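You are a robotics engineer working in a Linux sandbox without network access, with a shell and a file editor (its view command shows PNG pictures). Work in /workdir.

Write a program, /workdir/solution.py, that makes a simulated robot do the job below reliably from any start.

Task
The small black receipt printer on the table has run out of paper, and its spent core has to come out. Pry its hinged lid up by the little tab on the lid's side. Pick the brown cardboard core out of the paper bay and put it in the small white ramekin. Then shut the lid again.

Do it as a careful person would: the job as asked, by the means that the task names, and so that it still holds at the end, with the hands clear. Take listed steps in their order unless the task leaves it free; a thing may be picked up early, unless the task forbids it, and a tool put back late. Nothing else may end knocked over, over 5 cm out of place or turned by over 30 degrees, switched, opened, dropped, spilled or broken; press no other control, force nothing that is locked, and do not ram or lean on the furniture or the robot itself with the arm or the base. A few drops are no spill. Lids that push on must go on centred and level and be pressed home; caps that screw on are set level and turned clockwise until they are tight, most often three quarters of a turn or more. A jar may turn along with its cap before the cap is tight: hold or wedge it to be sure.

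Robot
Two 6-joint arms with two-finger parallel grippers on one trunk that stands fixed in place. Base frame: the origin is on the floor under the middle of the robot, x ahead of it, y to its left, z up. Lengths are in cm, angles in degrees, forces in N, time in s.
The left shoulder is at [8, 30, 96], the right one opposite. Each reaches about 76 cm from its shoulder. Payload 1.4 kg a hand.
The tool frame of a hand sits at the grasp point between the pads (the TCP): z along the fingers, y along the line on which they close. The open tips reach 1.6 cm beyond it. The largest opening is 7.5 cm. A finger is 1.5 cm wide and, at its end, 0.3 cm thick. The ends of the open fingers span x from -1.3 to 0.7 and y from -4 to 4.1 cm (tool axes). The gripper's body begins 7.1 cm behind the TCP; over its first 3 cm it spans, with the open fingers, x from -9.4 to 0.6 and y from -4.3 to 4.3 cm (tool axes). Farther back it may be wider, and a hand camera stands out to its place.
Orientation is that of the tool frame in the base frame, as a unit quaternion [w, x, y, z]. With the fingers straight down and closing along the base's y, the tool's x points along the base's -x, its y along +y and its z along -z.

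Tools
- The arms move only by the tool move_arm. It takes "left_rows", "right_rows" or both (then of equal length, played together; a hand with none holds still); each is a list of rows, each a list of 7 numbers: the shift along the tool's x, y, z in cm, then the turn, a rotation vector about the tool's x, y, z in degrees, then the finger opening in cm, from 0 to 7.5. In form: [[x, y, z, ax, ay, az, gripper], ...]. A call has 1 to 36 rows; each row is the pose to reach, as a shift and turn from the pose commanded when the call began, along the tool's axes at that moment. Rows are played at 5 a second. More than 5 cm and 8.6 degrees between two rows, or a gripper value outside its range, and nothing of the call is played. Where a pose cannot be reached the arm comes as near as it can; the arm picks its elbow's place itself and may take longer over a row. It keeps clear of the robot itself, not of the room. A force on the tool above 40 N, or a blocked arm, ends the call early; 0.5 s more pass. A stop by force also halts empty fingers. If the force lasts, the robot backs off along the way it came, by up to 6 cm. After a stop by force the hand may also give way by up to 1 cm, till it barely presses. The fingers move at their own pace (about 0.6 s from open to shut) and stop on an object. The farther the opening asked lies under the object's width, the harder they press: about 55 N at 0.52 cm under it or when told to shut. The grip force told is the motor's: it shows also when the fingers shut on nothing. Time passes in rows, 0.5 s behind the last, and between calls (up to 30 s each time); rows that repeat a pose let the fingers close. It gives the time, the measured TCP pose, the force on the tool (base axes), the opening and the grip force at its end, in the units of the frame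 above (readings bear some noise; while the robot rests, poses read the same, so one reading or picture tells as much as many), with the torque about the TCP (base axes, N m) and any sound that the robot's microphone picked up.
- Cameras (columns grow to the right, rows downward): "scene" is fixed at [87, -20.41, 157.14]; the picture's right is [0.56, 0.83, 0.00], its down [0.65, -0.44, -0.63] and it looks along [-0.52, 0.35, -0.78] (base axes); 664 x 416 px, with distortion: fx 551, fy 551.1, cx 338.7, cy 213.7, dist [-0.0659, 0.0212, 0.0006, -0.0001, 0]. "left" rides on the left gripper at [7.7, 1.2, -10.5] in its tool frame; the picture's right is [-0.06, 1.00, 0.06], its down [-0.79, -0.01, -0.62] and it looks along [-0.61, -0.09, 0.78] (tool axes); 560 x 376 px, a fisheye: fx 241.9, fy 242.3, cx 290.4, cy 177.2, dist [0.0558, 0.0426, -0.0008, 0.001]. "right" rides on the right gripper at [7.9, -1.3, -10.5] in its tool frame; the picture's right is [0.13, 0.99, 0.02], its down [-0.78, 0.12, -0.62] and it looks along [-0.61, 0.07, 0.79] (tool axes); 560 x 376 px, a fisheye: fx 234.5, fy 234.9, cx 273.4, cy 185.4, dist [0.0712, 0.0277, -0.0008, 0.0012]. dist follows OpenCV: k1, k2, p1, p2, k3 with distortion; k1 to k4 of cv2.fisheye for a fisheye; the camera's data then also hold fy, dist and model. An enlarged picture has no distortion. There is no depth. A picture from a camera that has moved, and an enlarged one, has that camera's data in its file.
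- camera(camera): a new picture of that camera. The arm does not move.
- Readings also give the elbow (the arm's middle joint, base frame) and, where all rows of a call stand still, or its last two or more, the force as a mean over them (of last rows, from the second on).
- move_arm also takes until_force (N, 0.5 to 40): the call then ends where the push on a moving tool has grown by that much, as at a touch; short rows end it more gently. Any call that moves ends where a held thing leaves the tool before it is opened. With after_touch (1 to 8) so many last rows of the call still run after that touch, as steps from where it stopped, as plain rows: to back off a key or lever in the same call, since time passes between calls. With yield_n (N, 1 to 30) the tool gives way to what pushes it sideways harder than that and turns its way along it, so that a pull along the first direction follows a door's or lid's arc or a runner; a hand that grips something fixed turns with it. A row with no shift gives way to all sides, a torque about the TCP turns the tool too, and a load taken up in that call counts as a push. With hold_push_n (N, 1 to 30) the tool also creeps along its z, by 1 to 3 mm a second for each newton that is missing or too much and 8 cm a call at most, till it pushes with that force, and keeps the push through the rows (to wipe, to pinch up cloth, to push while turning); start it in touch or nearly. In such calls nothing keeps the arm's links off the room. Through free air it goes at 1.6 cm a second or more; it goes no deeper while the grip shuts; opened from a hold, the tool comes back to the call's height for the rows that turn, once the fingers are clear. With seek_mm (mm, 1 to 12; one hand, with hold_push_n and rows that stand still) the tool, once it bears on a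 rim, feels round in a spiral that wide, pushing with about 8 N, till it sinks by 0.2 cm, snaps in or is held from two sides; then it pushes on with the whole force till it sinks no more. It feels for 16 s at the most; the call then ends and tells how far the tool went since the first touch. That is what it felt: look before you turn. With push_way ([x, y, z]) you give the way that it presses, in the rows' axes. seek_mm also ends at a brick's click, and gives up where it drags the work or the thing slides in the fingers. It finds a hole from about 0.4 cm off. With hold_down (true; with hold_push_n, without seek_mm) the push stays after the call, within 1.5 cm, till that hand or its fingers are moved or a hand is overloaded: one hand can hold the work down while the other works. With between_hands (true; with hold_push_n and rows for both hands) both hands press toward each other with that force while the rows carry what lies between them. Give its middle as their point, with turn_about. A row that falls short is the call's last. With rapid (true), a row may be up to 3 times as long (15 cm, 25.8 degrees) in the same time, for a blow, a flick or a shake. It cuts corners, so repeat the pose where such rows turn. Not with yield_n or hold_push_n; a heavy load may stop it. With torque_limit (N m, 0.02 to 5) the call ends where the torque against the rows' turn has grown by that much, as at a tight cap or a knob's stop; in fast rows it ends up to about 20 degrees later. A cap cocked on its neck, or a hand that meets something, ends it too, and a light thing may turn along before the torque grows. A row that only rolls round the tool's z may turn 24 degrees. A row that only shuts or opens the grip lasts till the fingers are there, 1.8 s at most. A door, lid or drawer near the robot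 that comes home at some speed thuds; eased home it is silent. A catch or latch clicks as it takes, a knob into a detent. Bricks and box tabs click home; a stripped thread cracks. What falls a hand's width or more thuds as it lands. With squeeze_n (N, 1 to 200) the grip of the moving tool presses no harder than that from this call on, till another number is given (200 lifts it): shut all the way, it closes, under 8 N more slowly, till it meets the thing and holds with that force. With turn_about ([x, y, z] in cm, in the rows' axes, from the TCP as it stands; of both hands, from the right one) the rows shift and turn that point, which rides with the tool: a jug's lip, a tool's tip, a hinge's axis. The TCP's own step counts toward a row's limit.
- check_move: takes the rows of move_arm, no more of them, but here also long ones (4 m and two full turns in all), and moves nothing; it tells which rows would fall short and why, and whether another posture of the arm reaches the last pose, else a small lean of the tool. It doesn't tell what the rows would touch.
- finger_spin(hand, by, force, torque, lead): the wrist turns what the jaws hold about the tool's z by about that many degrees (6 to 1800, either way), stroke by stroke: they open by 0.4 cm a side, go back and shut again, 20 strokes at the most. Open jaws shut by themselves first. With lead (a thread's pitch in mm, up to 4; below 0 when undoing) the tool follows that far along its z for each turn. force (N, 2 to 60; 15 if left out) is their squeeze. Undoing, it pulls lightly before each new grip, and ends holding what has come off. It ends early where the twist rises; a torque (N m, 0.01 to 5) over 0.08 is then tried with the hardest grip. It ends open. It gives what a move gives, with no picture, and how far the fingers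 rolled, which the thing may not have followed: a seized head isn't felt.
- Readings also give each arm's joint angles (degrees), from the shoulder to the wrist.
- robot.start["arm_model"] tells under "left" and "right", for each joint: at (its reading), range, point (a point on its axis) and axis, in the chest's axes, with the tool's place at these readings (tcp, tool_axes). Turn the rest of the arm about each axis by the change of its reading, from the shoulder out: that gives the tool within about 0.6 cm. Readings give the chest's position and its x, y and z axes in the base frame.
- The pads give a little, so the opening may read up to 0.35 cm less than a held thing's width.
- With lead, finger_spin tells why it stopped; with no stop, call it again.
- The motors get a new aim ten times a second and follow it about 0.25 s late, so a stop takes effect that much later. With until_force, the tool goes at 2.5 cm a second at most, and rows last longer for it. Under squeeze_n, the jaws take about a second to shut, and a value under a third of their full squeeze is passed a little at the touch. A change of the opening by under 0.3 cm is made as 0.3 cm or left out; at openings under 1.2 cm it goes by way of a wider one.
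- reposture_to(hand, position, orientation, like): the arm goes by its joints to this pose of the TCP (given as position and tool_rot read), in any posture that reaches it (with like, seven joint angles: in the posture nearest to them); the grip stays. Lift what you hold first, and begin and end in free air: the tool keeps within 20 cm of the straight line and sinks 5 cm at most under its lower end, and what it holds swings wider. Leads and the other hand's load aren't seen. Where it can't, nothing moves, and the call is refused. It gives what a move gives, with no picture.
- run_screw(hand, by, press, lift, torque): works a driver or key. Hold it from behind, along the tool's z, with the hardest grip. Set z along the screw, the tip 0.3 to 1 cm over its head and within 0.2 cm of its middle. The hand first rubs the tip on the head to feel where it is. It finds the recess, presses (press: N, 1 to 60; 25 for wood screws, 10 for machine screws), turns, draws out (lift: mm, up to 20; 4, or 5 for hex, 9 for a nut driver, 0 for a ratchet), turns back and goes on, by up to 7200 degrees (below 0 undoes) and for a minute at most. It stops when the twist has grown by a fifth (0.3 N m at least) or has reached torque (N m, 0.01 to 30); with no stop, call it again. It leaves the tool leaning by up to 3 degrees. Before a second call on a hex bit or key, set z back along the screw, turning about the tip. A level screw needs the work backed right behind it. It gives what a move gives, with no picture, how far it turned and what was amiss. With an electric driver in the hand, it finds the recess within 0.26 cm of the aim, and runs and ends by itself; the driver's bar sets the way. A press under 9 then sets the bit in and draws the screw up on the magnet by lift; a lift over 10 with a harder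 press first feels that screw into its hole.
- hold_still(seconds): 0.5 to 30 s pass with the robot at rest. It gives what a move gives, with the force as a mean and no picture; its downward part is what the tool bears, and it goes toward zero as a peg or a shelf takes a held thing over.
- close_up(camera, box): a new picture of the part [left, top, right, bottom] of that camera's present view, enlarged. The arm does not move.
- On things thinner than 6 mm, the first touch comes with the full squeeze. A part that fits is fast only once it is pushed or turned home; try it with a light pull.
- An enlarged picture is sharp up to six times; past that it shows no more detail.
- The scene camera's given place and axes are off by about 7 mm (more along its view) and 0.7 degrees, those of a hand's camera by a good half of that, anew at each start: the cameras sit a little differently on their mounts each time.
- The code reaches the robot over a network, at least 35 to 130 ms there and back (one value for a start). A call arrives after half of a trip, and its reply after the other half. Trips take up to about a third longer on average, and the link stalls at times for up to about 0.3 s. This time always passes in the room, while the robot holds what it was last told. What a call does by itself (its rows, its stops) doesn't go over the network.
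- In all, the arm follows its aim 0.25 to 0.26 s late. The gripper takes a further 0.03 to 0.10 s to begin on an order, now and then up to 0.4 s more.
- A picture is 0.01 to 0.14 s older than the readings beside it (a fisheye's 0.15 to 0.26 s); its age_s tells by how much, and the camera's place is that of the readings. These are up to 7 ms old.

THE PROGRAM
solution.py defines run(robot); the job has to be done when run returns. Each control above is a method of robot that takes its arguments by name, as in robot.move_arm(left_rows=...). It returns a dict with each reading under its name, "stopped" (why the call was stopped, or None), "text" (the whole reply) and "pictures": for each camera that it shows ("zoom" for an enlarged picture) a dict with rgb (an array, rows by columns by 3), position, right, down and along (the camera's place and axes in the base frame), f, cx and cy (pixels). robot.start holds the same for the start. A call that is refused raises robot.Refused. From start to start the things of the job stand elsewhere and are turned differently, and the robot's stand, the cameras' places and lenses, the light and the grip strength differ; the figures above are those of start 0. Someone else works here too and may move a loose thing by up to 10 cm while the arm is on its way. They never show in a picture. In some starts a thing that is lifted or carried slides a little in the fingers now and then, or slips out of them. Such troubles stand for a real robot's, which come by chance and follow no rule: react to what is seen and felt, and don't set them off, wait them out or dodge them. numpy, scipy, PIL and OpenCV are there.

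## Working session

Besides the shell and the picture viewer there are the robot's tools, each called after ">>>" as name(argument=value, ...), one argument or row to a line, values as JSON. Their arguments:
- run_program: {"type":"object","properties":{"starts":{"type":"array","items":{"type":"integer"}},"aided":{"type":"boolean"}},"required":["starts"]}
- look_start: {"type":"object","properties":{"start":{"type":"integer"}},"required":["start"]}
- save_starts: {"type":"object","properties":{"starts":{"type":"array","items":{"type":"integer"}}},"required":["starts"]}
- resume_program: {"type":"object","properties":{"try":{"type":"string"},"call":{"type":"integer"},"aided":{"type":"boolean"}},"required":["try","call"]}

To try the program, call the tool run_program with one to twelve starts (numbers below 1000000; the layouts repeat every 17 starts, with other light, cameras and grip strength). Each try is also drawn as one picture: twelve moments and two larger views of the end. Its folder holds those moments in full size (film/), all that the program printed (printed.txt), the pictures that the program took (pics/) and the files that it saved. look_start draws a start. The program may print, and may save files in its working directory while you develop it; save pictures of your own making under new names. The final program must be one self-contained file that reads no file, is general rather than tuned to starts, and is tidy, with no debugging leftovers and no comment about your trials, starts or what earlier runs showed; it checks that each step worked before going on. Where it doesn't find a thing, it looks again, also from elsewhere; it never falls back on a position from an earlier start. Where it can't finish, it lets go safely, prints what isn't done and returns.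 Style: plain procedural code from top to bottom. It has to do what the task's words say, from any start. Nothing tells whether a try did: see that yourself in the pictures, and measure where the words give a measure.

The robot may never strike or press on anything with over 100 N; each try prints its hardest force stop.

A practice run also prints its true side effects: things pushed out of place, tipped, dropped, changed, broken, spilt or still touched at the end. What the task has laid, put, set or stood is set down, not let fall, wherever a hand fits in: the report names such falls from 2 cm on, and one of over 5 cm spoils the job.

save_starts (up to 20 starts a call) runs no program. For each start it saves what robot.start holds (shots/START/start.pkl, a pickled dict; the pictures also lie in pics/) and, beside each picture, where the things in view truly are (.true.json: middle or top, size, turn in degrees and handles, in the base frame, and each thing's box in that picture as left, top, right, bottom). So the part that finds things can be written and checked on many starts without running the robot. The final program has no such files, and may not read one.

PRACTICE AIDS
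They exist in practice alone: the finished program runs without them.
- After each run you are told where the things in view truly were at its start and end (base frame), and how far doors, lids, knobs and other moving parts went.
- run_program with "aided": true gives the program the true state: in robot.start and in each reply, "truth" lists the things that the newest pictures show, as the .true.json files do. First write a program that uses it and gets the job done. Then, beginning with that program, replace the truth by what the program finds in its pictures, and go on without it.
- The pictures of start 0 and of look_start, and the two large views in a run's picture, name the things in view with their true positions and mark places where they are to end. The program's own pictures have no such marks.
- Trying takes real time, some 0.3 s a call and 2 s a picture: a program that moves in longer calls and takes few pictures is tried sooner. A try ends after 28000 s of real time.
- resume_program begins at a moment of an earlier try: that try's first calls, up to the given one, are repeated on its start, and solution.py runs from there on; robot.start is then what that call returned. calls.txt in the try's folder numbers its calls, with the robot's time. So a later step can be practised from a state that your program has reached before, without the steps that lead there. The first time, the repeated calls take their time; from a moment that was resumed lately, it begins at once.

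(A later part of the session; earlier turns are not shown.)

View /workdir/v/m.png

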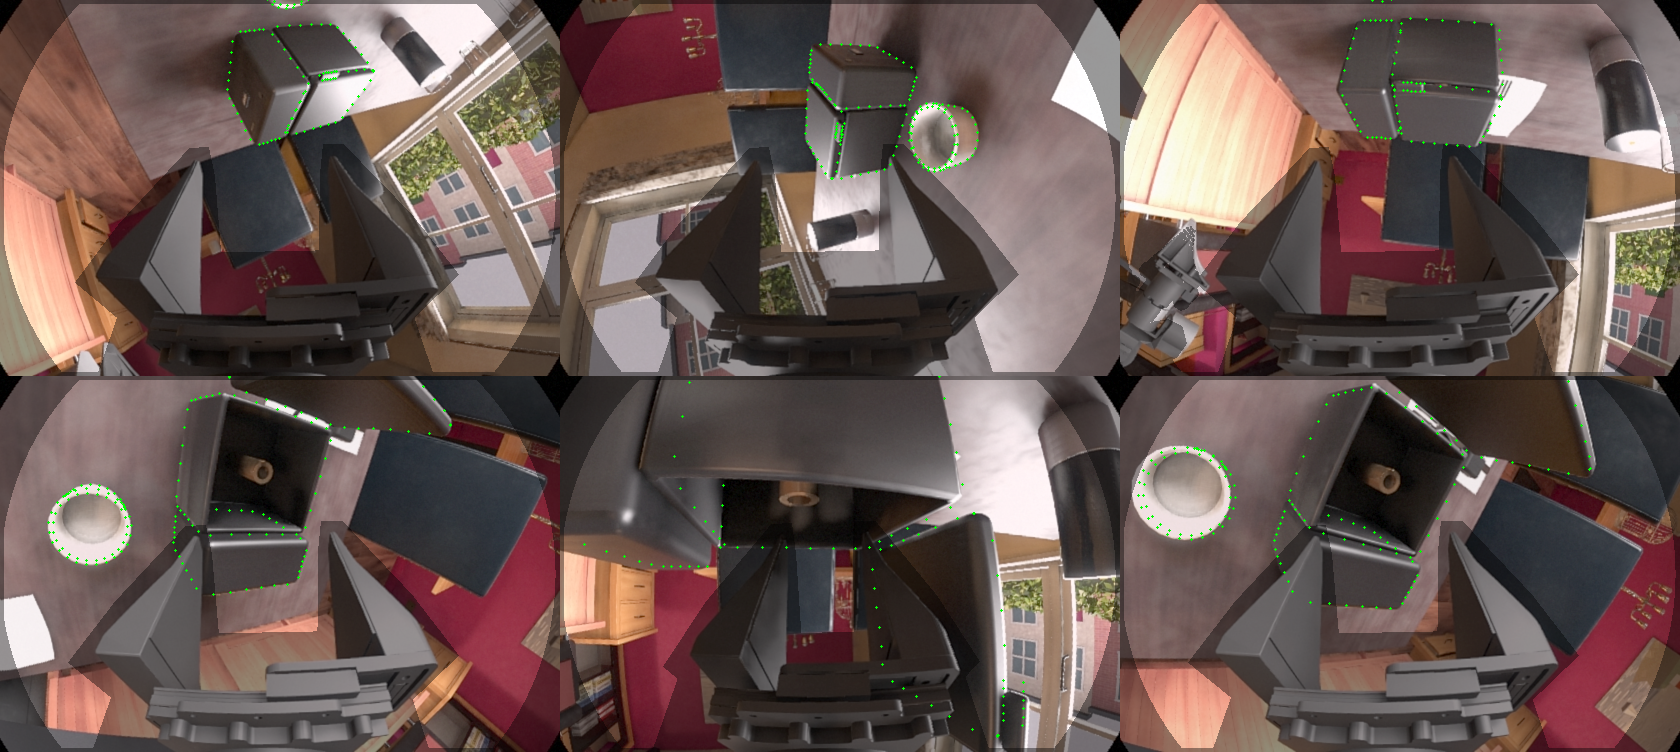

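```bash
cd /workdir && ls && wc -l src/*.py && cat src/a_head.py src/b_arm.py src/c_cam.py
```

```text
an1.py
an2.py
an3.py
an4.py
an5.py
cam.py
dev.py
fake.py
kin.py
mk.sh
mont.py
pics
runs
shots
solution.py
src
src_v1
start0
sv.py
t1.py
t10.py
t11.py
t12.py
t13.py
t14.py
t15.py
t16.py
t17.py
t18.py
t19.py
t2.py
t20.py
t3.py
t4.py
t5.py
t6.py
t7.py
t8.py
t9.py
tr.py
v
   73 src/a_head.py
  118 src/b_arm.py
  149 src/c_cam.py
  149 src/d_things.py
  183 src/e_move.py
  192 src/f_find.py
  300 src/g_job.py
   22 src/x1.py
   17 src/x2.py
   12 src/x3.py
   20 src/x4.py
   70 src/x5.py
   13 src/x6.py
   33 src/x_dev.py
   61 src/xlib.py
 1412 total
"""Take the spent core out of the receipt printer, put it in the ramekin and shut the lid again.

The joint readings are some degrees off, so each arm first calibrates itself from its own camera's
pictures. Things are found by fitting their outlines to the pictures. Moves are planned against a
model of the hands and the things, and touch is felt as the lag of the soft arm behind its command.
Lengths are in cm and angles in degrees. A pose is a pair of a position and a rotation matrix.
"""
import contextlib
import itertools

import cv2
import numpy as np
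from scipy.spatial.distance import cdist
from scipy.spatial.transform import Rotation

HANDS = ("left", "right")
SIDE = {"left": 1, "right": -1}
OTHER = {"left": "right", "right": "left"}
UP = np.array([0.0, 0.0, 1.0])
WIDE = 7.5                               # largest finger opening
JOINTS = [0, 1, 3, 4, 5, 6]              # the readings that belong to real joints
HOPELESS = 100.0                         # the cost of a plan that cannot be carried out


class GiveUp(Exception):
    """A step could not be done."""


# ---------------------------------------------------------------- geometry

def norm(v):
    return np.linalg.norm(v, axis=-1)


def unit(v):
    return np.asarray(v, float) / (norm(v)[..., None] + 1e-12)


def dot(a, b):
    return (a * b).sum(-1)


def turn(vector):
    """Rotation matrices of rotation vectors."""
    return Rotation.from_rotvec(np.radians(vector)).as_matrix()


def turn_of(matrix):
    """Rotation vectors of rotation matrices."""
    return np.degrees(Rotation.from_matrix(matrix).as_rotvec())


def spin(matrix, v):
    return (matrix @ np.asarray(v, float)[..., None])[..., 0]


def bearing(v):
    return np.degrees(np.arctan2(v[1], v[0]))


def aim(ways):
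    """Tool axes for the fingers' heading, their dip below the horizon and a roll (0: the camera is underneath)."""
    return Rotation.from_euler("ZYZ", np.add(ways, [0, 90, 0]), degrees=True).as_matrix()


def combine(*values):
    return np.array(list(itertools.product(*values)), float)


def grid(reach, step):
    line = step * np.arange(-round(reach / step), round(reach / step) + 1)
    return combine(line, line, [0])


# ---------------------------------------------------------------- arm model

def read_arm(start, hand):
    """All that is known of one arm. offset, base and mount are its errors, to be found by calibration."""
    model = start["arm_model"][hand]
    chest, axes = np.array(start["chest position"]), np.array(start["chest axes"])
    position, rotation = read_pose(start, hand)
    picture = start["pictures"][hand]
    return {
        "hand": hand,
        "at": np.array(model["at"])[JOINTS],
        "range": np.array(model["range"])[JOINTS].T + [[1, 1, 22, 1, 8, 1], [-1, -1, -1, -1, -8, -1]],
        "points": np.array(model["point"])[JOINTS] @ axes + chest,
        "axes": unit(np.array(model["axis"])[JOINTS] @ axes),
        "tcp": np.array(model["tcp"]) @ axes + chest,
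        "tool": turn(turn_of((np.array(model["tool_axes"]) @ axes).T)),
        "eye": (picture["position"] - position) @ rotation,
        "eye_axes": turn(turn_of(rotation.T @ picture_axes(picture))),
        "offset": np.zeros(6),
        "base": np.zeros(3),
        "mount": np.zeros(6),
        "read": np.array(start[hand + "_joint angles"])[JOINTS],
        "command": None,                 # the joint readings last commanded
        "unsure": False,                 # whether a move has ended short of that command
        "gap": WIDE,
        "load": [],                      # balls that cover what the hand holds
        "sweep": [],                     # postures that the other arm has to keep clear of
    }


def read_pose(reply, hand):
    return np.array(reply[hand + "_position"]), Rotation.from_quat(np.roll(reply[hand + "_tool_rot"], -1)).as_matrix()


def picture_axes(picture):
    return np.array([picture["right"], picture["down"], picture["along"]]).T


def chain(arm, angles):
    """Tool position and axes, and the joints' points and axes, for one posture or many."""
    angles = np.asarray(angles, float)
    rotation, shift = np.broadcast_to(np.eye(3), angles.shape[:-1] + (3, 3)), arm["base"]
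    points, axes = [], []
    for j, (point, axis) in enumerate(zip(arm["points"], arm["axes"])):
        points.append(rotation @ point + shift)
        axes.append(rotation @ axis)
        rotation = rotation @ turn(np.multiply.outer(angles[..., j] - arm["at"][j], axis))
        shift = points[-1] - rotation @ point
    return rotation @ arm["tcp"] + shift, rotation @ arm["tool"], np.stack(points, -2), np.stack(axes, -2)


def limits(arm):
    """The range of true joint angles in which their readings are in range, too."""
    return arm["range"] + [np.maximum(arm["offset"], 0), np.minimum(arm["offset"], 0)]


def solve(arm, position, rotation, seed=None):
    """Joint angles for one pose or many, and whether they reach it."""
    position = np.asarray(position, float)
    if seed is None:
        seed = np.broadcast_to([0.0, 35, 80, 0, 90, 0], position.shape[:-1] + (6,)).copy()
        seed[..., 0] = -SIDE[arm["hand"]] * bearing((position - arm["points"][0]).T)
        seed[..., 3] = -np.degrees(np.arcsin(np.clip(rotation[..., 2, 2], -1, 1))) - 25
    angles = np.array(seed, float)
    low, high = limits(arm)
    for _ in range(40):
        p, r, points, axes = chain(arm, angles)
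        miss = np.concatenate([position - p, 0.35 * turn_of(rotation @ np.swapaxes(r, -1, -2))], -1)
        if norm(miss).max() < 0.003:
            break
        rates = np.concatenate([np.cross(axes, p[..., None, :] - points), 20 * axes], -1)
        normal = rates @ np.swapaxes(rates, -1, -2) + 0.5 * np.eye(6)
        step = np.degrees(np.linalg.solve(normal, rates @ miss[..., None]))[..., 0]
        angles = np.clip(angles + step / np.maximum(1, np.abs(step).max(-1, keepdims=True) / 15), low, high)
    return angles, norm(miss) < 0.05


def misreading(arm, angles):
    """True joint angles less their readings: the offsets and the sag under the hand's weight."""
    p, r, points, axes = chain(arm, angles)
    lever = dot(axes, np.cross((p + r @ [-4.4, 0, -10])[..., None, :] - points, -UP))
    return arm["offset"] + lever * [0, 0.006, 0.006, 0.03, 0.03, 0]


def posture(arm):
    """The true joint angles now."""
    return arm["read"] + misreading(arm, arm["read"])


def tool_point(arm, tip):
    """Where a point of the tool truly is now."""
    position, rotation = chain(arm, posture(arm))[:2]
    return position + rotation @ tip


def strain(arm, angles, tip, force):
    """How far the soft joints have to be commanded beyond a posture for a point of the tool to press with a force."""
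    p, r, points, axes = chain(arm, angles)
    return np.cross(axes, (p + r @ tip)[..., None, :] - points) @ force / [140, 140, 140, 17.5, 17.5, 17.5]


def arm_balls(arm, angles, gap):
    """Balls that cover the hand and the forearm: their centres, their radii and the room wanted around them."""
    balls = list(arm["load"])
    for z in np.linspace(1.4, -6.4, 12):
        radius = np.interp(z, [-5, -3, -1.2, 1.6], [1.2, 0.75, 0.38, 0.15])
        width = np.interp(z, [-5.4, -4.2, -2.8, -0.6, 1.6], [9.4, 6.2, 4.2, 2.35, 0.5])
        balls += [(x, side * (gap / 2 + radius), z, radius, 0.5)
                  for x in np.linspace(0.65 - radius, radius - width, 3) for side in (-1, 1)]
    balls += [(x, y, -8.3, 1.5, 1.2) for x in (-8.3, -5.7, -3.1, -0.5) for y in (-3.2, -1, 1, 3.2)]
    balls += [(-4.4, 0, z, 3.1, 1.5) for z in (-11, -14.5, -18)] + [(x, 0, -12.4, 1.2, 1.2) for x in (0, 2, 4, 6)]
    balls += [(*arm["eye"] - back * arm["eye_axes"][:, 2], radius, 1.2) for back, radius in ((1, 0.9), (2.2, 1.7))]
    balls = np.array(balls)
    p, r, points, axes = chain(arm, angles)
    links = [points[..., 4, :] - 3 * axes[..., 4, :], *np.linspace(points[..., 3, :], points[..., 2, :], 6)]
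    centres = np.concatenate([p[..., None, :] + balls[:, :3] @ np.swapaxes(r, -1, -2), np.stack(links, -2)], -2)
    return centres, np.append(balls[:, 3], [4.0] * 7), np.append(balls[:, 4], [2.0] * 7)


# ---------------------------------------------------------------- cameras

def lens(picture, points):
    """Pixels of points given in the axes of a hand's fisheye camera."""
    x, y, z = np.moveaxis(points, -1, 0)
    radius = np.hypot(x, y) + 1e-9
    out = np.arctan2(radius, z)
    scale = out * np.polyval([*picture["dist"][::-1], 1], out ** 2) / radius
    return np.stack([picture["cx"] + picture["f"] * x * scale, picture["cy"] + picture["fy"] * y * scale], -1)


def sight_lines(picture, pixels):
    """Unit vectors, in the camera's axes, that pixels look along."""
    angles = np.linspace(0, 1.5, 1500)
    table = lens(picture, np.stack([np.sin(angles), 0 * angles, np.cos(angles)], -1))[:, 0] - picture["cx"]
    flat = (pixels - [picture["cx"], picture["cy"]]) * [1, picture["f"] / picture["fy"]]
    out = np.interp(norm(flat), table, angles)[..., None]
    return np.concatenate([unit(flat) * np.sin(out), np.cos(out)], -1)


def camera_pose(view):
    """The true pose of the camera that took a view."""
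    arm = view["arm"]
    p, r = chain(arm, view["read"] + arm["offset"] + view["play"])[:2]
    r = r @ turn(arm["mount"][3:])
    return p + r @ (arm["eye"] + arm["mount"][:3]), r @ arm["eye_axes"]


def project(view, points):
    position, rotation = view["pose"]
    return lens(view["picture"], (points - position) @ rotation)


def sample(image, pixels):
    """An image's values at any array of pixels; 0 outside it."""
    flat = np.clip(pixels, -9, 9999).reshape(-1, 2).astype(np.float32)
    grid = np.resize(flat, (len(flat) // 1000 + 1, 1000, 2))
    values = cv2.remap(image, grid, None, cv2.INTER_LINEAR).reshape((-1,) + image.shape[2:])
    return values[:len(flat)].reshape(pixels.shape[:-1] + image.shape[2:])


def look(world, arm):
    """A new picture from a hand, with all that is needed to measure in it. clear is 0 where the robot is in the way."""
    picture = world["robot"].camera(camera=arm["hand"])["pictures"][arm["hand"]]
    view = {"arm": arm, "picture": picture, "read": posture(arm) - arm["offset"], "play": np.zeros(6),
            "tone": cv2.GaussianBlur(picture["rgb"] + np.float32(25), (0, 0), 0.7)}
    view["pose"] = camera_pose(view)
    clear = view["clear"] = np.zeros(picture["rgb"].shape[:2], np.float32)
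    rows, columns = np.indices(clear.shape)
    clear[4:-4, 4:-4] = np.hypot(columns - picture["cx"], rows - picture["cy"])[4:-4, 4:-4] < 1.12 * picture["f"]
    finger = np.array([[1.1, -0.4, 2], [1.1, 0.8, 2], [1.1, 2.4, -4], [1.1, -0.4, -4], [1.1, 3, -7], [-1, -0.4, 2],
                       [-9.8, -0.4, -4], [-9.8, 0, -9]]) + [0, arm["gap"] / 2, 0]
    for part in (finger, finger * [1, -1, 1], combine((-9.8, 1), (-4.6, 4.6), (-5.6, -12))):
        corners = lens(picture, (part - arm["eye"]) @ arm["eye_axes"])
        cv2.fillConvexPoly(clear, cv2.convexHull(corners.astype(np.int32)), 0)
    other = world[OTHER[arm["hand"]]]
    load = list(zip(*arm_balls(arm, posture(arm), arm["gap"])))[:len(arm["load"])]
    for centre, radius, _ in load + list(zip(*arm_balls(other, posture(other), other["gap"]))):
        if (centre - view["pose"][0]) @ view["pose"][1][:, 2] > radius:
            corners = project(view, centre + radius * unit(combine(*[(-1, 0, 1)] * 3)))
            cv2.fillConvexPoly(clear, cv2.convexHull(corners.astype(np.int32)), 0)
    return view


def seat_camera(arm, views):
    """Correct the camera's place on the hand by the outline of the open fingers, which all its views share."""
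    corners = np.array([[0.65, 5.32, -3], [0.65, 4.55, -1.2], [0.65, 4.31, 0], [0.65, 4.04, 1.57], [0.65, 3.78, 1.57],
                        [-0.52, 3.78, 1.6], [-1.36, 3.78, 0.7], [-2.31, 3.78, -0.6], [-3.74, 3.78, -2.8]])
    points = np.linspace(corners[:-1], corners[1:], 6, endpoint=False).reshape(-1, 3)
    points = np.concatenate([points, points * [1, -1, 1]])
    edges = sum(norm(np.dstack(np.gradient(view["tone"].mean(2) ** 0.5))) ** 0.5 for view in views)
    for step in (0.12, 0.015):
        eyes = arm["eye"] + step * combine(*[range(-12, 13)] * 3)
        pixels = lens(views[0]["picture"], (points - eyes[:, None]) @ arm["eye_axes"])
        arm["eye"] = eyes[sample(edges, pixels).sum(1).argmax()]
    for view in views:
        view["pose"] = camera_pose(view)


def match_views(views):
    """Pairs of views with the sight lines to the spots of the room that both show."""
    finder = cv2.SIFT_create(1500, 3, 0.02, 10, 1.6, cv2.CV_32F, True)
    found, pairs = [], []
    for view in views:
        grey = cv2.createCLAHE(2.0, (6, 4)).apply(cv2.cvtColor(view["picture"]["rgb"], cv2.COLOR_RGB2GRAY))
        spots, marks = finder.detectAndCompute(grey, view["clear"].astype(np.uint8))
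        if len(spots) > 10:
            lines = sight_lines(view["picture"], np.array([spot.pt for spot in spots]))
            found.append((view, lines, np.sqrt(marks / marks.sum(1, keepdims=True))))
    for (a, lines_a, marks_a), (b, lines_b, marks_b) in itertools.combinations(found, 2):
        unlike = 1 - marks_a @ marks_b.T
        best, closest = unlike.argmin(1), np.partition(unlike, 1, 1)
        good = (unlike.argmin(0)[best] == np.arange(len(best))) & (closest[:, 0] < 0.55 * closest[:, 1])
        if good.sum() > 12:
            keep = np.flatnonzero(good)[::good.sum() // 100 + 1]
            pairs.append((a, b, lines_a[keep], lines_b[best[keep]]))
    return pairs


def match_misses(a, b, lines_a, lines_b):
    """By how many pixels matched sight lines fail to meet."""
    base = unit(b["pose"][0] - a["pose"][0])
    skew = np.array([[0, -base[2], base[1]], [base[2], 0, -base[0]], [-base[1], base[0], 0]])
    essential = a["pose"][1].T @ skew @ b["pose"][1]
    across_a, across_b = lines_a @ essential, lines_b @ essential.T
    return 240 * dot(across_a, lines_b) / np.sqrt(dot(across_a, across_a) + dot(across_b, across_b) + 1e-6)


def adjust(unknowns, terms, scale):
    """One robust least-squares step.

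    unknowns: (owner, key, prior value, prior spread) of each array to be improved in place.
    terms: (function, arguments); the function gives misses in pixels, and those far over `scale` are ignored.
    """
    values = np.concatenate([owner[key] for owner, key, _, _ in unknowns])
    priors = np.concatenate([prior + 0 * owner[key] for owner, key, prior, _ in unknowns])
    firmness = np.concatenate([spread for _, _, _, spread in unknowns]) ** -2.0
    views = {id(a): a for _, arguments in terms for a in arguments if isinstance(a, dict) and "pose" in a}.values()
    misses = [function(*arguments) for function, arguments in terms]
    ends = np.cumsum([0] + [len(miss) for miss in misses])
    rates = []
    for owner, key, _, _ in unknowns:
        moved = [view for view in views if view is owner or view["arm"] is owner]
        changed = {id(item) for item in moved + [owner]}
        poses = [view["pose"] for view in moved]
        for k in range(len(owner[key])):
            owner[key][k] += 1e-3
            for view in moved:
                view["pose"] = camera_pose(view)
            rates.append(np.zeros(ends[-1]))
            for n, (function, arguments) in enumerate(terms):
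                if changed.intersection(map(id, arguments)):
                    rates[-1][ends[n]:ends[n + 1]] = (function(*arguments) - misses[n]) / 1e-3
            owner[key][k] -= 1e-3
        for view, pose in zip(moved, poses):
            view["pose"] = pose
    rates, misses = np.array(rates), np.concatenate(misses)
    step = 0 * values
    for width in np.geomspace(scale, max(1, scale / 4), 10):
        weighted = rates / (width + (misses + step @ rates) ** 2 / width) ** 2
        pull = weighted @ misses + firmness * (values - priors)
        step = -np.linalg.solve(weighted @ rates.T + np.diag(firmness), pull)
    values += step
    for owner, key, _, _ in unknowns:
        owner[key], values = np.split(values, [len(owner[key])])
    for view in views:
        view["pose"] = camera_pose(view)
```

```bash
cd /workdir && cat src/d_things.py src/e_move.py
```

```text
# ---------------------------------------------------------------- the things
# The printer's state is x, y, z of its foot, its yaw and the lid's angle. Its own axes point right, back and up.
# The ramekin and the core are round; their state is x, y, z of the foot, the vector to the top, and the radius.

HINGE = np.array([0.0, 9.2, 10.25])
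BLOCKS = np.array([[[-6.22, -9.0, 0.0], [6.22, -3.42, 11.68]],       # front block
                   [[-6.2, -3.07, 0.0], [6.2, 8.95, 10.15]],         # paper bay
                   [[-6.25, -2.73, 10.2], [6.25, 8.95, 11.8]],       # lid
                   [[-7.2, -2.0, 11.05], [-6.2, 1.0, 11.55]]])       # tab
ROUNDING = np.array([0.7, 0.1, 0.75, 0.2])
BAY = np.array([[-5.8, -2.7, 1.0], [5.8, 8.55, 30.0]])               # the hollow in the paper bay
FLOOR = 0.8                                                          # of the ramekin, above its foot


def printer_frame(state, on_lid=False):
    """The pose of the printer's axes, or of the copy of them that swings with the lid."""
    rotation = turn([0, 0, state[3]])
    swung = rotation @ turn([-state[4] * on_lid, 0, 0])
    return state[:3] + (rotation - swung) @ HINGE, swung


def on_printer(world, point, lid=0):
    """A point given in the printer's axes, swung about the hinge by the angle `lid`."""
    origin, axes = printer_frame(np.append(world["printer"]["state"][:4], lid), True)
    return origin + axes @ point


def block_edges():
    """Points along the edges of a cube from -1 to 1: place, direction and the two faces that meet there."""
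    e = np.eye(3)
    return np.array([(a * e[k - 1] + b * e[k - 2] + t * e[k], e[k], a * e[k - 1], b * e[k - 2]) for k in range(3)
                     for a in (-1, 1) for b in (-1, 1) for t in np.linspace(-0.85, 0.85, 6)]).swapaxes(0, 1)


EDGES = block_edges()


def printer_outline(state, eye):
    """Points of the outline as seen from an eye, the ways along it and out of it, and which points count."""
    place, along, face_a, face_b = EDGES
    parts = []
    for k, ((low, high), rounding) in enumerate(zip(BLOCKS, ROUNDING)):
        origin, axes = printer_frame(state, k >= 2)
        points = (low + high) / 2 + place * ((high - low) / 2 - rounding)
        to_eye = (eye - origin) @ axes - points
        normals = unit(face_a * np.abs(dot(to_eye, face_b))[:, None] + face_b * np.abs(dot(to_eye, face_a))[:, None])
        real = (dot(to_eye, face_a) * dot(to_eye, face_b) < 0) & (along @ (high - low) > 1)
        parts.append(((points + rounding * normals) @ axes.T + origin, along @ axes.T, normals @ axes.T, real))
    return [np.concatenate(column) for column in zip(*parts)]


def round_outline(state, eye, taper, lip):
    """Like printer_outline, for a round thing with its foot narrower by a factor and, if it has one, its lip."""
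    foot, rise, radius = state[:3], state[3:6], state[6]
    axis = unit(rise)
    height = (eye - foot) @ axis
    toward = eye - foot - height * axis
    limit = np.arccos(np.clip(radius * (taper + (1 - taper) * height / norm(rise)) / norm(toward), -1, 1))
    ring, line = np.linspace(-np.pi, np.pi, 24, endpoint=False), np.linspace(0.1, 0.9, 4 if lip else 16)
    angle = np.concatenate([ring, ring, ring, limit + 0 * line, -limit + 0 * line])[:, None]
    level = np.concatenate([1 + 0 * ring, 1 + 0 * ring, 0 * ring, line, line])[:, None]
    inner = np.arange(len(angle))[:, None] < len(ring)
    out = np.cos(angle) * unit(toward) + np.sin(angle) * np.cross(axis, unit(toward))
    points = foot + level * rise + (radius * (taper + (1 - taper) * level) - lip * inner) * out
    facing, has_lip = np.abs(ring) < limit, np.full(len(ring), lip > 0)
    real = [has_lip, has_lip | (facing != (height > norm(rise))), facing != (height < 0), [limit > 0.3] * 2 * len(line)]
    return points, np.where(level % 1 > 0, axis, np.cross(axis, out)), np.where(inner, -out, out), np.concatenate(real)


def box_distance(points, low, high):
    beyond = np.maximum(low - points, points - high)
    return norm(np.maximum(beyond, 0)) + np.minimum(beyond.max(-1), 0)


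def behind_printer(state, eye, points):
    """Which points the printer hides from an eye."""
    hidden = False
    for k, ((low, high), rounding) in enumerate(zip(BLOCKS, ROUNDING)):
        origin, axes = printer_frame(state, k >= 2)
        start, way = (eye - origin) @ axes, axes.T @ (points - eye).reshape(-1, 3).T + 1e-9
        a, b = (low + 0.4 * rounding - start)[:, None] / way, (high - 0.4 * rounding - start)[:, None] / way
        entry = np.minimum(a, b).max(0)
        hit = (entry > 0) & (entry < np.minimum(np.maximum(a, b).min(0), 1))
        if k == 1:
            hit[hit] = box_distance(start + (entry[hit] * way[:, hit]).T, *BAY) > 0
        hidden |= hit
    return hidden.reshape(points.shape[:-1])


def outline(thing, eye):
    if "taper" in thing:
        return round_outline(thing["state"], eye, thing["taper"], thing["lip"])
    return printer_outline(thing["state"], eye)


def trace(world, view, thing, hidden_too=False):
    """The part of a thing's outline that a view can show: which points, where, and their normals in the picture."""
    eye = view["pose"][0]
    points, along, out, real = outline(thing, eye)
    chosen = np.flatnonzero(real)
    chosen = chosen[hidden_too | ~behind_printer(world["printer"]["state"], eye, points[chosen])]
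    points = points[chosen]
    along, out = project(view, points + 0.01 * np.array([along[chosen], out[chosen]])) - project(view, points)
    return chosen, points, unit(out - unit(along) * dot(unit(along), out)[:, None])


def contrast(world, views, thing, blur, shifts=np.zeros((1, 3))):
    """How well the pictures' edges follow a thing's outline, from about 0 to 1, for each shift of the thing."""
    total, count = 0.0, 15.0 + 2 * len(views)
    for view in views:
        key = (blur, thing["tint"])
        if key not in view:
            soft = cv2.GaussianBlur(np.log(view["tone"]) @ np.float32(thing["tint"]), (0, 0), blur)
            slope = np.dstack(np.gradient(soft)[::-1]) * blur
            view[key] = np.dstack([slope / (norm(slope)[..., None] + 0.03), 1 + 0 * soft]) * view["clear"][..., None]
        _, points, normals = trace(world, view, thing, thing is not world["printer"])
        if len(points):
            points = points + shifts[:, None]
            values = sample(view[key], project(view, points))
            if thing is not world["printer"]:
                values[behind_printer(world["printer"]["state"], view["pose"][0], points)] = 0
            x, y, clear = np.moveaxis(values, -1, 0)
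            across, along = x * normals[:, 0] + y * normals[:, 1], x * normals[:, 1] - y * normals[:, 0]
            total += (np.maximum(-across, thing["glare"] * across) - np.abs(along)).sum(1)
            count += (0.5 + clear / 2).sum(1)
    return total / count + np.zeros(len(shifts))


def edge_misses(view, thing, eye, chosen, pixels, normals):
    return dot(project(view, outline(thing, eye)[0][chosen]) - pixels, normals)


def edge_term(world, view, thing, reach):
    """Pair the points of a thing's outline with the edges in a view within `reach` pixels, as a term for adjust."""
    chosen, points, normals = trace(world, view, thing)
    steps = np.arange(-reach - 2, reach + 2.1, 0.5)
    spots = project(view, points)[:, None] + steps[:, None] * normals[:, None]
    profile = sum(sample(view["tone"], spots + k * normals[:, None, ::-1] * [1, -1]) for k in range(-2, 3)) ** 2
    slope = np.gradient(profile / (profile.mean(1, keepdims=True) + 1) @ thing["tint"], axis=1) / 2
    strength = np.maximum(-slope, thing["glare"] * slope)
    before, here, after = strength[:, :-2], strength[:, 1:-1], strength[:, 2:]
    merit = (here > before) * (here >= after) * np.sqrt(here) * np.exp(-(steps[1:-1] / reach) ** 2)
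    best = np.arange(len(chosen)), merit.argmax(1)
    fine = 0.25 * (after - before)[best] / np.maximum((2 * here - before - after)[best], 1e-6)
    good = (merit[best] > 0.07) & (sample(view["clear"], spots).min(1) > 0.9)
    pixels = spots[:, 1:-1][best] + fine[:, None] * normals
    return edge_misses, (view, thing, view["pose"][0], chosen[good], pixels[good], normals[good])


# ---------------------------------------------------------------- planning

def room_to_things(world, arm, angles, gap, lid=None, touch=None):
    """The least room between an arm and the things, as a share of the room wanted, but not near a point of touch."""
    centres, radii, wanted = arm_balls(arm, angles, gap)
    state = world["printer"]["state"].copy()
    if lid is not None:
        state[4] = lid
    distances = [centres[..., 2] - state[2]]
    for k, ((low, high), rounding) in enumerate(zip(BLOCKS, ROUNDING / 2)):
        origin, axes = printer_frame(state, k >= 2)
        local = (centres - origin) @ axes
        to_block = box_distance(local, low + rounding, high - rounding) - rounding
        to_wall = -box_distance(local, *BAY) if k == 1 else 0
        distances.append(np.where(to_wall > 0, np.hypot(np.maximum(to_block, 0), to_wall), to_block))
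    for tube in (world["ramekin"]["state"], world["core"]["state"]):
        if tube is not None:
            axis, length = unit(tube[3:6]), norm(tube[3:6])
            level, aside = (centres - tube[:3]) @ axis, norm(np.cross(centres - tube[:3], axis))
            distances.append(np.hypot(aside - tube[6] + 0.3, level - np.clip(level, 0.3, length - 0.3)) - 0.3)
    share = (np.min(distances, 0) - radii) / wanted
    if touch is not None:
        share[norm(centres - touch[..., None, :]) < 2] = 9
    return share.min(-1)


def room_to_other_arm(world, arm, angles, gap):
    centres, radii, _ = arm_balls(arm, angles, gap)
    other = world[OTHER[arm["hand"]]]
    room = np.full(len(angles), np.inf)
    for theirs, their_radii, _ in (arm_balls(other, a, other["gap"]) for a in [posture(other), *other["sweep"]]):
        between = cdist(centres.reshape(-1, 3), theirs) - their_radii
        room = np.minimum(room, (between.min(1).reshape(centres.shape[:2]) - radii).min(1))
    return (room - 2.5) / 2


def stage(point, tip, gap, lid=None, lift=0):
    """A place in the room for a point of the tool, with the finger opening, the lid's angle and the upward push."""
    return point, tip, gap, lid, lift


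def plan(world, arm, rotations, costs, stages, sway=0.0):
    """The cost and the postures of the best way through some stages; from HOPELESS on it is of no use.

    The tool takes one of the rotations, each with its cost, and may turn by about `sway` from stage to stage.
    """
    changes = (3 - np.einsum("aij,bij->ab", rotations, rotations)) / np.radians(sway + 0.01) ** 2
    total, routes = costs + np.zeros(len(rotations)), np.zeros((len(rotations), 0, 6))
    low, high = limits(arm)
    for point, tip, gap, lid, lift in stages:
        point = np.broadcast_to(point, (len(rotations), 3))
        angles, merit = np.zeros((len(point), 6)), np.full(len(point), -1.0)
        reached = (total + changes).min(1) < HOPELESS
        if reached.any():
            angles[reached], reached[reached] = solve(arm, (point - spin(rotations, tip))[reached], rotations[reached])
        if reached.any():
            near = angles[reached]
            rooms = [room_to_things(world, arm, near, gap, lid, point[reached])]
            for force in {0, lift / 2, lift}:
                command = near + strain(arm, near, tip, force * UP)
                rooms.append(room_to_other_arm(world, arm, command, gap))
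                rooms.append(np.minimum(command - low, high - command).min(1) / 12)
            merit[reached] = np.min(rooms, 0)
        before = (total + changes).argmin(1)
        total = (total + changes).min(1) + np.clip(1.5 - merit, 0, 2.5) ** 2 + HOPELESS * (merit < 0.3)
        routes = np.concatenate([routes[before], angles[:, None]], 1)
    return total.min(), routes[total.argmin()]


def best_plan(plans, purpose):
    """The cheapest of some plans, without its cost."""
    best = min(plans, key=lambda item: item[0])
    if best[0] >= HOPELESS:
        raise GiveUp("no hand has room to " + purpose)
    return best[1:]


# ---------------------------------------------------------------- moving

PARK = np.array([-5.0, -12, 100, 60, 90, 0])
FRICTION = np.array([0.1, 0.55, 0.4, 0.3, 0.3, 0.25])       # a joint's lag behind its command


def take_reply(world, reply):
    world["reply"] = reply
    for hand in HANDS:
        world[hand]["read"] = np.array(reply[hand + "_joint angles"])[JOINTS]


def reposture(world, arm, angles):
    """Go to a posture in free air. After that it is known exactly which pose is commanded."""
    command = angles - misreading(arm, angles)
    position, rotation = chain(arm, command)[:2]
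    take_reply(world, world["robot"].reposture_to(
        hand=arm["hand"], position=(position - arm["base"]).tolist(), like=np.insert(command, 2, 0).tolist(),
        orientation=np.roll(Rotation.from_matrix(rotation).as_quat(), 1).tolist()))
    arm["command"], arm["unsure"] = command, False


def drive(world, arm, commands, gap=None, pace=3.0, dwell=0, **options):
    """Command a series of joint readings, at `pace` cm a row. False if the robot stopped or fell short."""
    if gap is not None:
        arm["gap"] = float(gap)
    way, last = [], arm["command"]
    for command in commands:
        p, r = chain(arm, np.linspace(last, command, 9))[:2]
        swing = norm(turn_of(r[1:] @ np.swapaxes(r[:-1], 1, 2))).max()
        count = 8 * max(norm(np.diff(p, axis=0)).max() / pace, swing / min(7.5, 3 * pace))
        way += list(np.linspace(last, command, max(1, int(np.ceil(count))) + 1)[1:])
        last = command
    way += [last] * dwell
    for first in range(0, len(way), 20):
        part = np.array(way[first:first + 20])
        p0, r0 = chain(arm, arm["command"])[:2]
        p, r = chain(arm, part)[:2]
        rows = np.column_stack([(p - p0) @ r0, turn_of(r0.T @ r), np.full(len(part), arm["gap"])])
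        reply = world["robot"].move_arm(**{arm["hand"] + "_rows": rows.tolist()}, **options)
        take_reply(world, reply)
        arm["command"] = arm["read"] if reply["stopped"] else part[-1]
        if reply["stopped"] or "out of reach" in reply["text"]:
            arm["unsure"] = True
            return False
    return True


def go(world, arm, postures, **options):
    """Move through true postures, leading each joint by its friction."""
    postures = np.atleast_2d(postures)
    lead = FRICTION * np.tanh(np.diff(postures, axis=0, prepend=[posture(arm)]) / 0.3)
    return drive(world, arm, postures - misreading(arm, postures) + lead, **options)


def settle(world, arm, angles):
    """Move slowly to a true posture and work off what the joints fall short by. False if something is in the way."""
    if not go(world, arm, angles, pace=1):
        return False
    for _ in range(4):
        miss = norm(chain(arm, angles)[0] - tool_point(arm, [0, 0, 0]))
        if not 0.15 < miss < 1.5:
            break
        short = angles - posture(arm)
        lead = np.maximum((arm["command"] - arm["read"]) * np.sign(short), FRICTION) * np.tanh(short / 0.1)
        drive(world, arm, [arm["read"] + np.clip(0.8 * short + lead, -2, 2)])
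    return miss < 1


def travel(world, arm, angles, gap=None, pace=4.0):
    """Go to a posture through free air, drawing back on the way as far as is needed."""
    start = posture(arm)
    widest = max(gap or 0, arm["gap"])
    routes = []
    for out, back in combine(*[(0, 0.15, 0.35, 0.6, 1)] * 2):
        route = np.array([start, start + out * (PARK - start), angles + back * (PARK - angles), angles])
        way = np.linspace(route[:-1], route[1:], 11)[1:].reshape(-1, 6)
        room = min(room_to_things(world, arm, way, widest).min(), room_to_other_arm(world, arm, way, widest).min())
        routes.append((5 * min(room, 2) - out - back, route))
        if routes[0][0] == 10:
            break
    arrived = go(world, arm, max(routes, key=lambda item: item[0])[1][1:], gap=gap, pace=pace, dwell=1)
    if arrived and arm["unsure"]:
        with contextlib.suppress(world["robot"].Refused):
            reposture(world, arm, angles)
    return arrived


def step_aside(world, arm, shift, **options):
    position, rotation = chain(arm, posture(arm))[:2]
    return go(world, arm, solve(arm, position + shift, rotation, posture(arm))[0], pace=2, **options)


def park(world, arm):
    for _ in range(3):
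        if np.abs(posture(arm) - PARK).max() < 3 or travel(world, arm, PARK):
            return
    raise GiveUp("the " + arm["hand"] + " arm is blocked")


def push(world, arm, rest, tip, force):
    """Lean with a force on what a point of the tool touches at the readings `rest`."""
    beyond = strain(arm, rest + arm["offset"], tip, force)
    return drive(world, arm, [np.clip(rest + beyond + FRICTION * np.tanh(beyond / 0.5), *arm["range"])], pace=1.5)
```

```bash
cd /workdir && cat src/f_find.py
```

```text
# ---------------------------------------------------------------- finding

SURVEY = [(-45, 36, 0, 38), (-12, 36, 35, 35), (-20, 48, -25, 31), (-30, 58, -85, 31),     # heading, dip, roll and
          (-24, 29, -90, 34), (-55, 37, -75, 32), (-63, 39, -15, 32)]                      # distance, left hand
FROM_SIDE = [(30, 35, 30), (0, 55, 30), (-20, 45, 40), (15, 70, 36)]      # outward swing, dip and distance
FROM_ABOVE = [(0, 65, 24), (25, 80, 26), (-20, 55, 34), (30, 45, 34)]
SIGHT = turn([0, -17, 0])               # its z is the way, in tool axes, that the fingers leave the camera free
PLAY = [0.12, 0.1, 0.12, 0.12, 0.12, 0.2]


def search(world, views, thing, states, shifts, blur):
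    """Give a thing the best of some states, each tried with some shifts. Returns its contrast."""
    best = -np.inf, None
    for state in states:
        thing["state"] = np.array(state, float)
        scores = contrast(world, views, thing, blur, shifts)
        thing["state"][:3] += shifts[scores.argmax()]
        best = max(best, (scores.max(), thing["state"]), key=lambda item: item[0])
    thing["state"] = best[1]
    return best[0]


def fit(world, views, thing, spread, reaches=(8, 5, 3, 2)):
    """Draw a thing's outline onto the nearest edges. Returns its contrast."""
    unknowns = [(thing, "state", thing["state"].copy(), spread)]
    if thing is world["printer"]:
        unknowns += [(view, "play", 0, PLAY) for view in views]
    for reach in reaches:
        adjust(unknowns, [edge_term(world, view, thing, reach) for view in views], 1.5 * reach)
    return contrast(world, views, thing, 1)[0]


def calibrate(world, views, terms, scale, unknowns=()):
    """One step toward the arms' true offsets. An arm's base is set so that its tool reads right at the start."""
    unknowns = [*unknowns] + [(view, "play", 0, PLAY) for view in views]
    for arm in world["arms"]:
        base = arm["base"] + arm["tcp"] - chain(arm, arm["at"] + misreading(arm, arm["at"]))[0]
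        unknowns += [(arm, "offset", 0, [0.4, 0.4, 0.4, 3, 3, 3]), (arm, "base", base, [0.2] * 3),
                     (arm, "mount", 0, [0.05, 0.03, 0.07, 0.3, 0.3, 0.3])]
    adjust(unknowns, terms, scale)


def survey(world, target):
    """Pictures of the table around a point, from all sides that the hands reach."""
    views = []
    for arm in world["arms"]:
        side = SIDE[arm["hand"]]
        own = [look(world, arm)]
        for heading, dip, roll, distance in SURVEY:
            sight = aim([side * heading, dip, side * roll])
            rotation = sight @ SIGHT.T
            angles, reached = solve(arm, target - distance * sight[:, 2] - rotation @ arm["eye"], rotation)
            if reached:
                go(world, arm, angles, pace=4, dwell=1)
                own.append(look(world, arm))
        go(world, arm, PARK, pace=4)
        seat_camera(arm, own)
        views += own[1:]
    return views


def locate_printer(world, views, states, reach):
    """Look for the printer within reach of some states, and measure it and its lid's angle. True if it is there."""
    printer = world["printer"]
    search(world, views, printer, states, grid(reach, 1.5), 4)
    fit(world, views, printer, [3, 3, printer["height spread"], 9, 5], (14, 10, 7, 5))
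    search(world, views, printer, [(*printer["state"][:4], lid) for lid in range(0, 97, 3)], grid(1, 0.5), 2)
    score = fit(world, views, printer, [3, 3, printer["height spread"], 9, 5])
    note("printer", score, printer["state"])
    return score > 0.24


def locate_ramekin(world, views):
    """Look for the ramekin all over the table. True if it is found."""
    ramekin, table = world["ramekin"], world["printer"]["state"][2]
    places = combine((36, 51, 66), range(-30, 31, 15))
    search(world, views, ramekin, [(x, y, table, 0, 0, 4.2, 4.05) for x, y in places], grid(7.5, 0.75), 2)
    score = fit(world, views, ramekin, [2, 2, 0.01, 0.01, 0.01, 0.4, 0.3], (6, 4, 3, 2))
    note("ramekin", score, ramekin["state"])
    return score > 0.15


def find_things(world):
    """Calibrate the arms and find the printer and the ramekin."""
    printer, views = world["printer"], []
    for arm in world["arms"]:
        reposture(world, arm, PARK)
    for target in ([56, 0, 83], [52, 15, 85], [52, -15, 85]):
        views += survey(world, np.array(target))
        matches = [(match_misses, pair) for pair in match_views(views)]
        for scale in (30, 10, 4, 2) if matches else ():
            calibrate(world, views, matches, scale)
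        if locate_printer(world, views, combine((48, 64), (-26, -10, 6, 22), [75], range(-170, 0, 10), [0]), 7.5):
            for reach in (3, 2):
                edges = [edge_term(world, view, printer, reach) for view in views]
                calibrate(world, views, matches + edges, reach, [(printer, "state", printer["state"], [3] * 5)])
            printer["height spread"] = 0.01
            if not locate_ramekin(world, views):
                inspect(world)
            return
        printer["state"] = None
    raise GiveUp("the printer is not to be seen")


def look_at(world, arm, target, swing, dip, distance):
    """A free view of a point, from about that far round toward the arm's own side, that steep and that far."""
    heading = bearing(target - arm["points"][0]) - SIDE[arm["hand"]] * swing
    ways = combine(range(-60, 61, 15), range(25, 86, 10), (-70, -35, 0, 35, 70))
    sights = aim(ways + [heading, 0, 0])
    costs = (((ways - [0, dip, 0]) / [45, 20, 140]) ** 2).sum(1)
    costs += 9 * behind_printer(world["printer"]["state"], target, target - distance * sights[:, :, 2])
    cost, postures = plan(world, arm, sights @ SIGHT.T, costs, [stage(target, arm["eye"] + distance * SIGHT[:, 2], WIDE)])
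    if cost < HOPELESS:
        travel(world, arm, postures[0], WIDE)
    view = look(world, arm)
    park(world, arm)
    return view


def relocate(world, views):
    """Measure the printer and the ramekin anew, wherever they may have been moved. True if both are seen."""
    printer, ramekin = world["printer"], world["ramekin"]
    before = printer["state"].copy(), ramekin["state"].copy()
    x, y, z, yaw, lid = printer["state"]
    states = combine([x], [y], [z], yaw + np.arange(-30, 31, 10), [lid, *range(0, 96, 19)])
    if locate_printer(world, views, states, 10.5) and locate_ramekin(world, views):
        return True
    printer["state"], ramekin["state"] = before
    return False


def inspect(world):
    """Look at the printer from both sides, and from elsewhere till it and the ramekin are seen."""
    views = []
    for vantage in FROM_SIDE:
        views += [look_at(world, arm, on_printer(world, [-3, 0, 13]), *vantage) for arm in world["arms"]]
        if relocate(world, views):
            return
    raise GiveUp("the printer or the ramekin is not to be seen")


def core_states(world, middle, elevations):
    """States of the core in all headings, with its middle over a point of the surface that it rests on."""
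    length, radius = world["core"]["size"]
    axes = [UP] + [aim([heading, -elevation, 0])[:, 2] for elevation in elevations
                   for heading in range(0, 360 if elevation else 180, 15)]
    return [(*middle - length / 2 * axis * [1, 1, 0] + radius * norm(axis[:2]) * UP, *length * axis, radius)
            for axis in axes]


def locate_core(world, views, everywhere):
    """Look for the core standing in the bay or in the ramekin, or else any way up anywhere. True if it is found."""
    core, ramekin = world["core"], world["ramekin"]["state"][:3] + FLOOR * UP
    bay = on_printer(world, [0, 3, BAY[0, 2]])
    places = [(bay, 5, []), (ramekin, 2.5, [])]
    if everywhere:
        places = [(bay, 5, [0, 45]), (ramekin, 2.5, [30, 50]), (on_printer(world, [0, -6, BLOCKS[0, 1, 2]]), 5, [0])]
        places += [(on_printer(world, [x, y, 0]), 12, [0]) for x, y in combine((-32, -8, 16), (-16, 8))]
    found = []
    for middle, reach, elevations in places:
        search(world, views, core, core_states(world, middle, elevations), grid(reach, 0.3 + reach / 30), 2.5)
        lean = 0.1 if core["state"][5] > 0.99 * norm(core["state"][3:6]) else 0.7
        found.append((fit(world, views, core, [1, 1, 0.05, lean, lean, 0.5, 0.1]), core["state"]))
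    score, core["state"] = max(found, key=lambda item: item[0])
    note("core", [round(item[0], 2) for item in found], core["state"])
    if score < 0.22:
        core["state"] = None
    return core["state"] is not None


def find_core(world, target):
    """Look down at a point, from more and more places till the core is seen."""
    views = []
    for vantage in FROM_ABOVE:
        views += [look_at(world, arm, target, *vantage) for arm in world["arms"]]
        relocate(world, views)
        if locate_core(world, views, len(views) > 2):
            return
    raise GiveUp("the core is not to be seen")


def has_moved(world, arms, thing):
    """A quick look whether a thing has left its place. A doubt that has been cleared is not raised again."""
    shifts = grid(4, 0.5)
    scores = contrast(world, [look(world, arm) for arm in arms], thing, 2, shifts)
    note("moved?", scores[norm(shifts) < 0.8].max(), scores[norm(shifts) > 1.4].max(), shifts[scores.argmax()])
    if scores[norm(shifts) < 0.8].max() > max(0.1, 0.9 * scores.max()):
        return False
    doubted, thing["doubted"] = thing.get("doubted", np.inf), thing["state"][:3].copy()
    return norm(doubted - thing["doubted"]) > 0.7
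```

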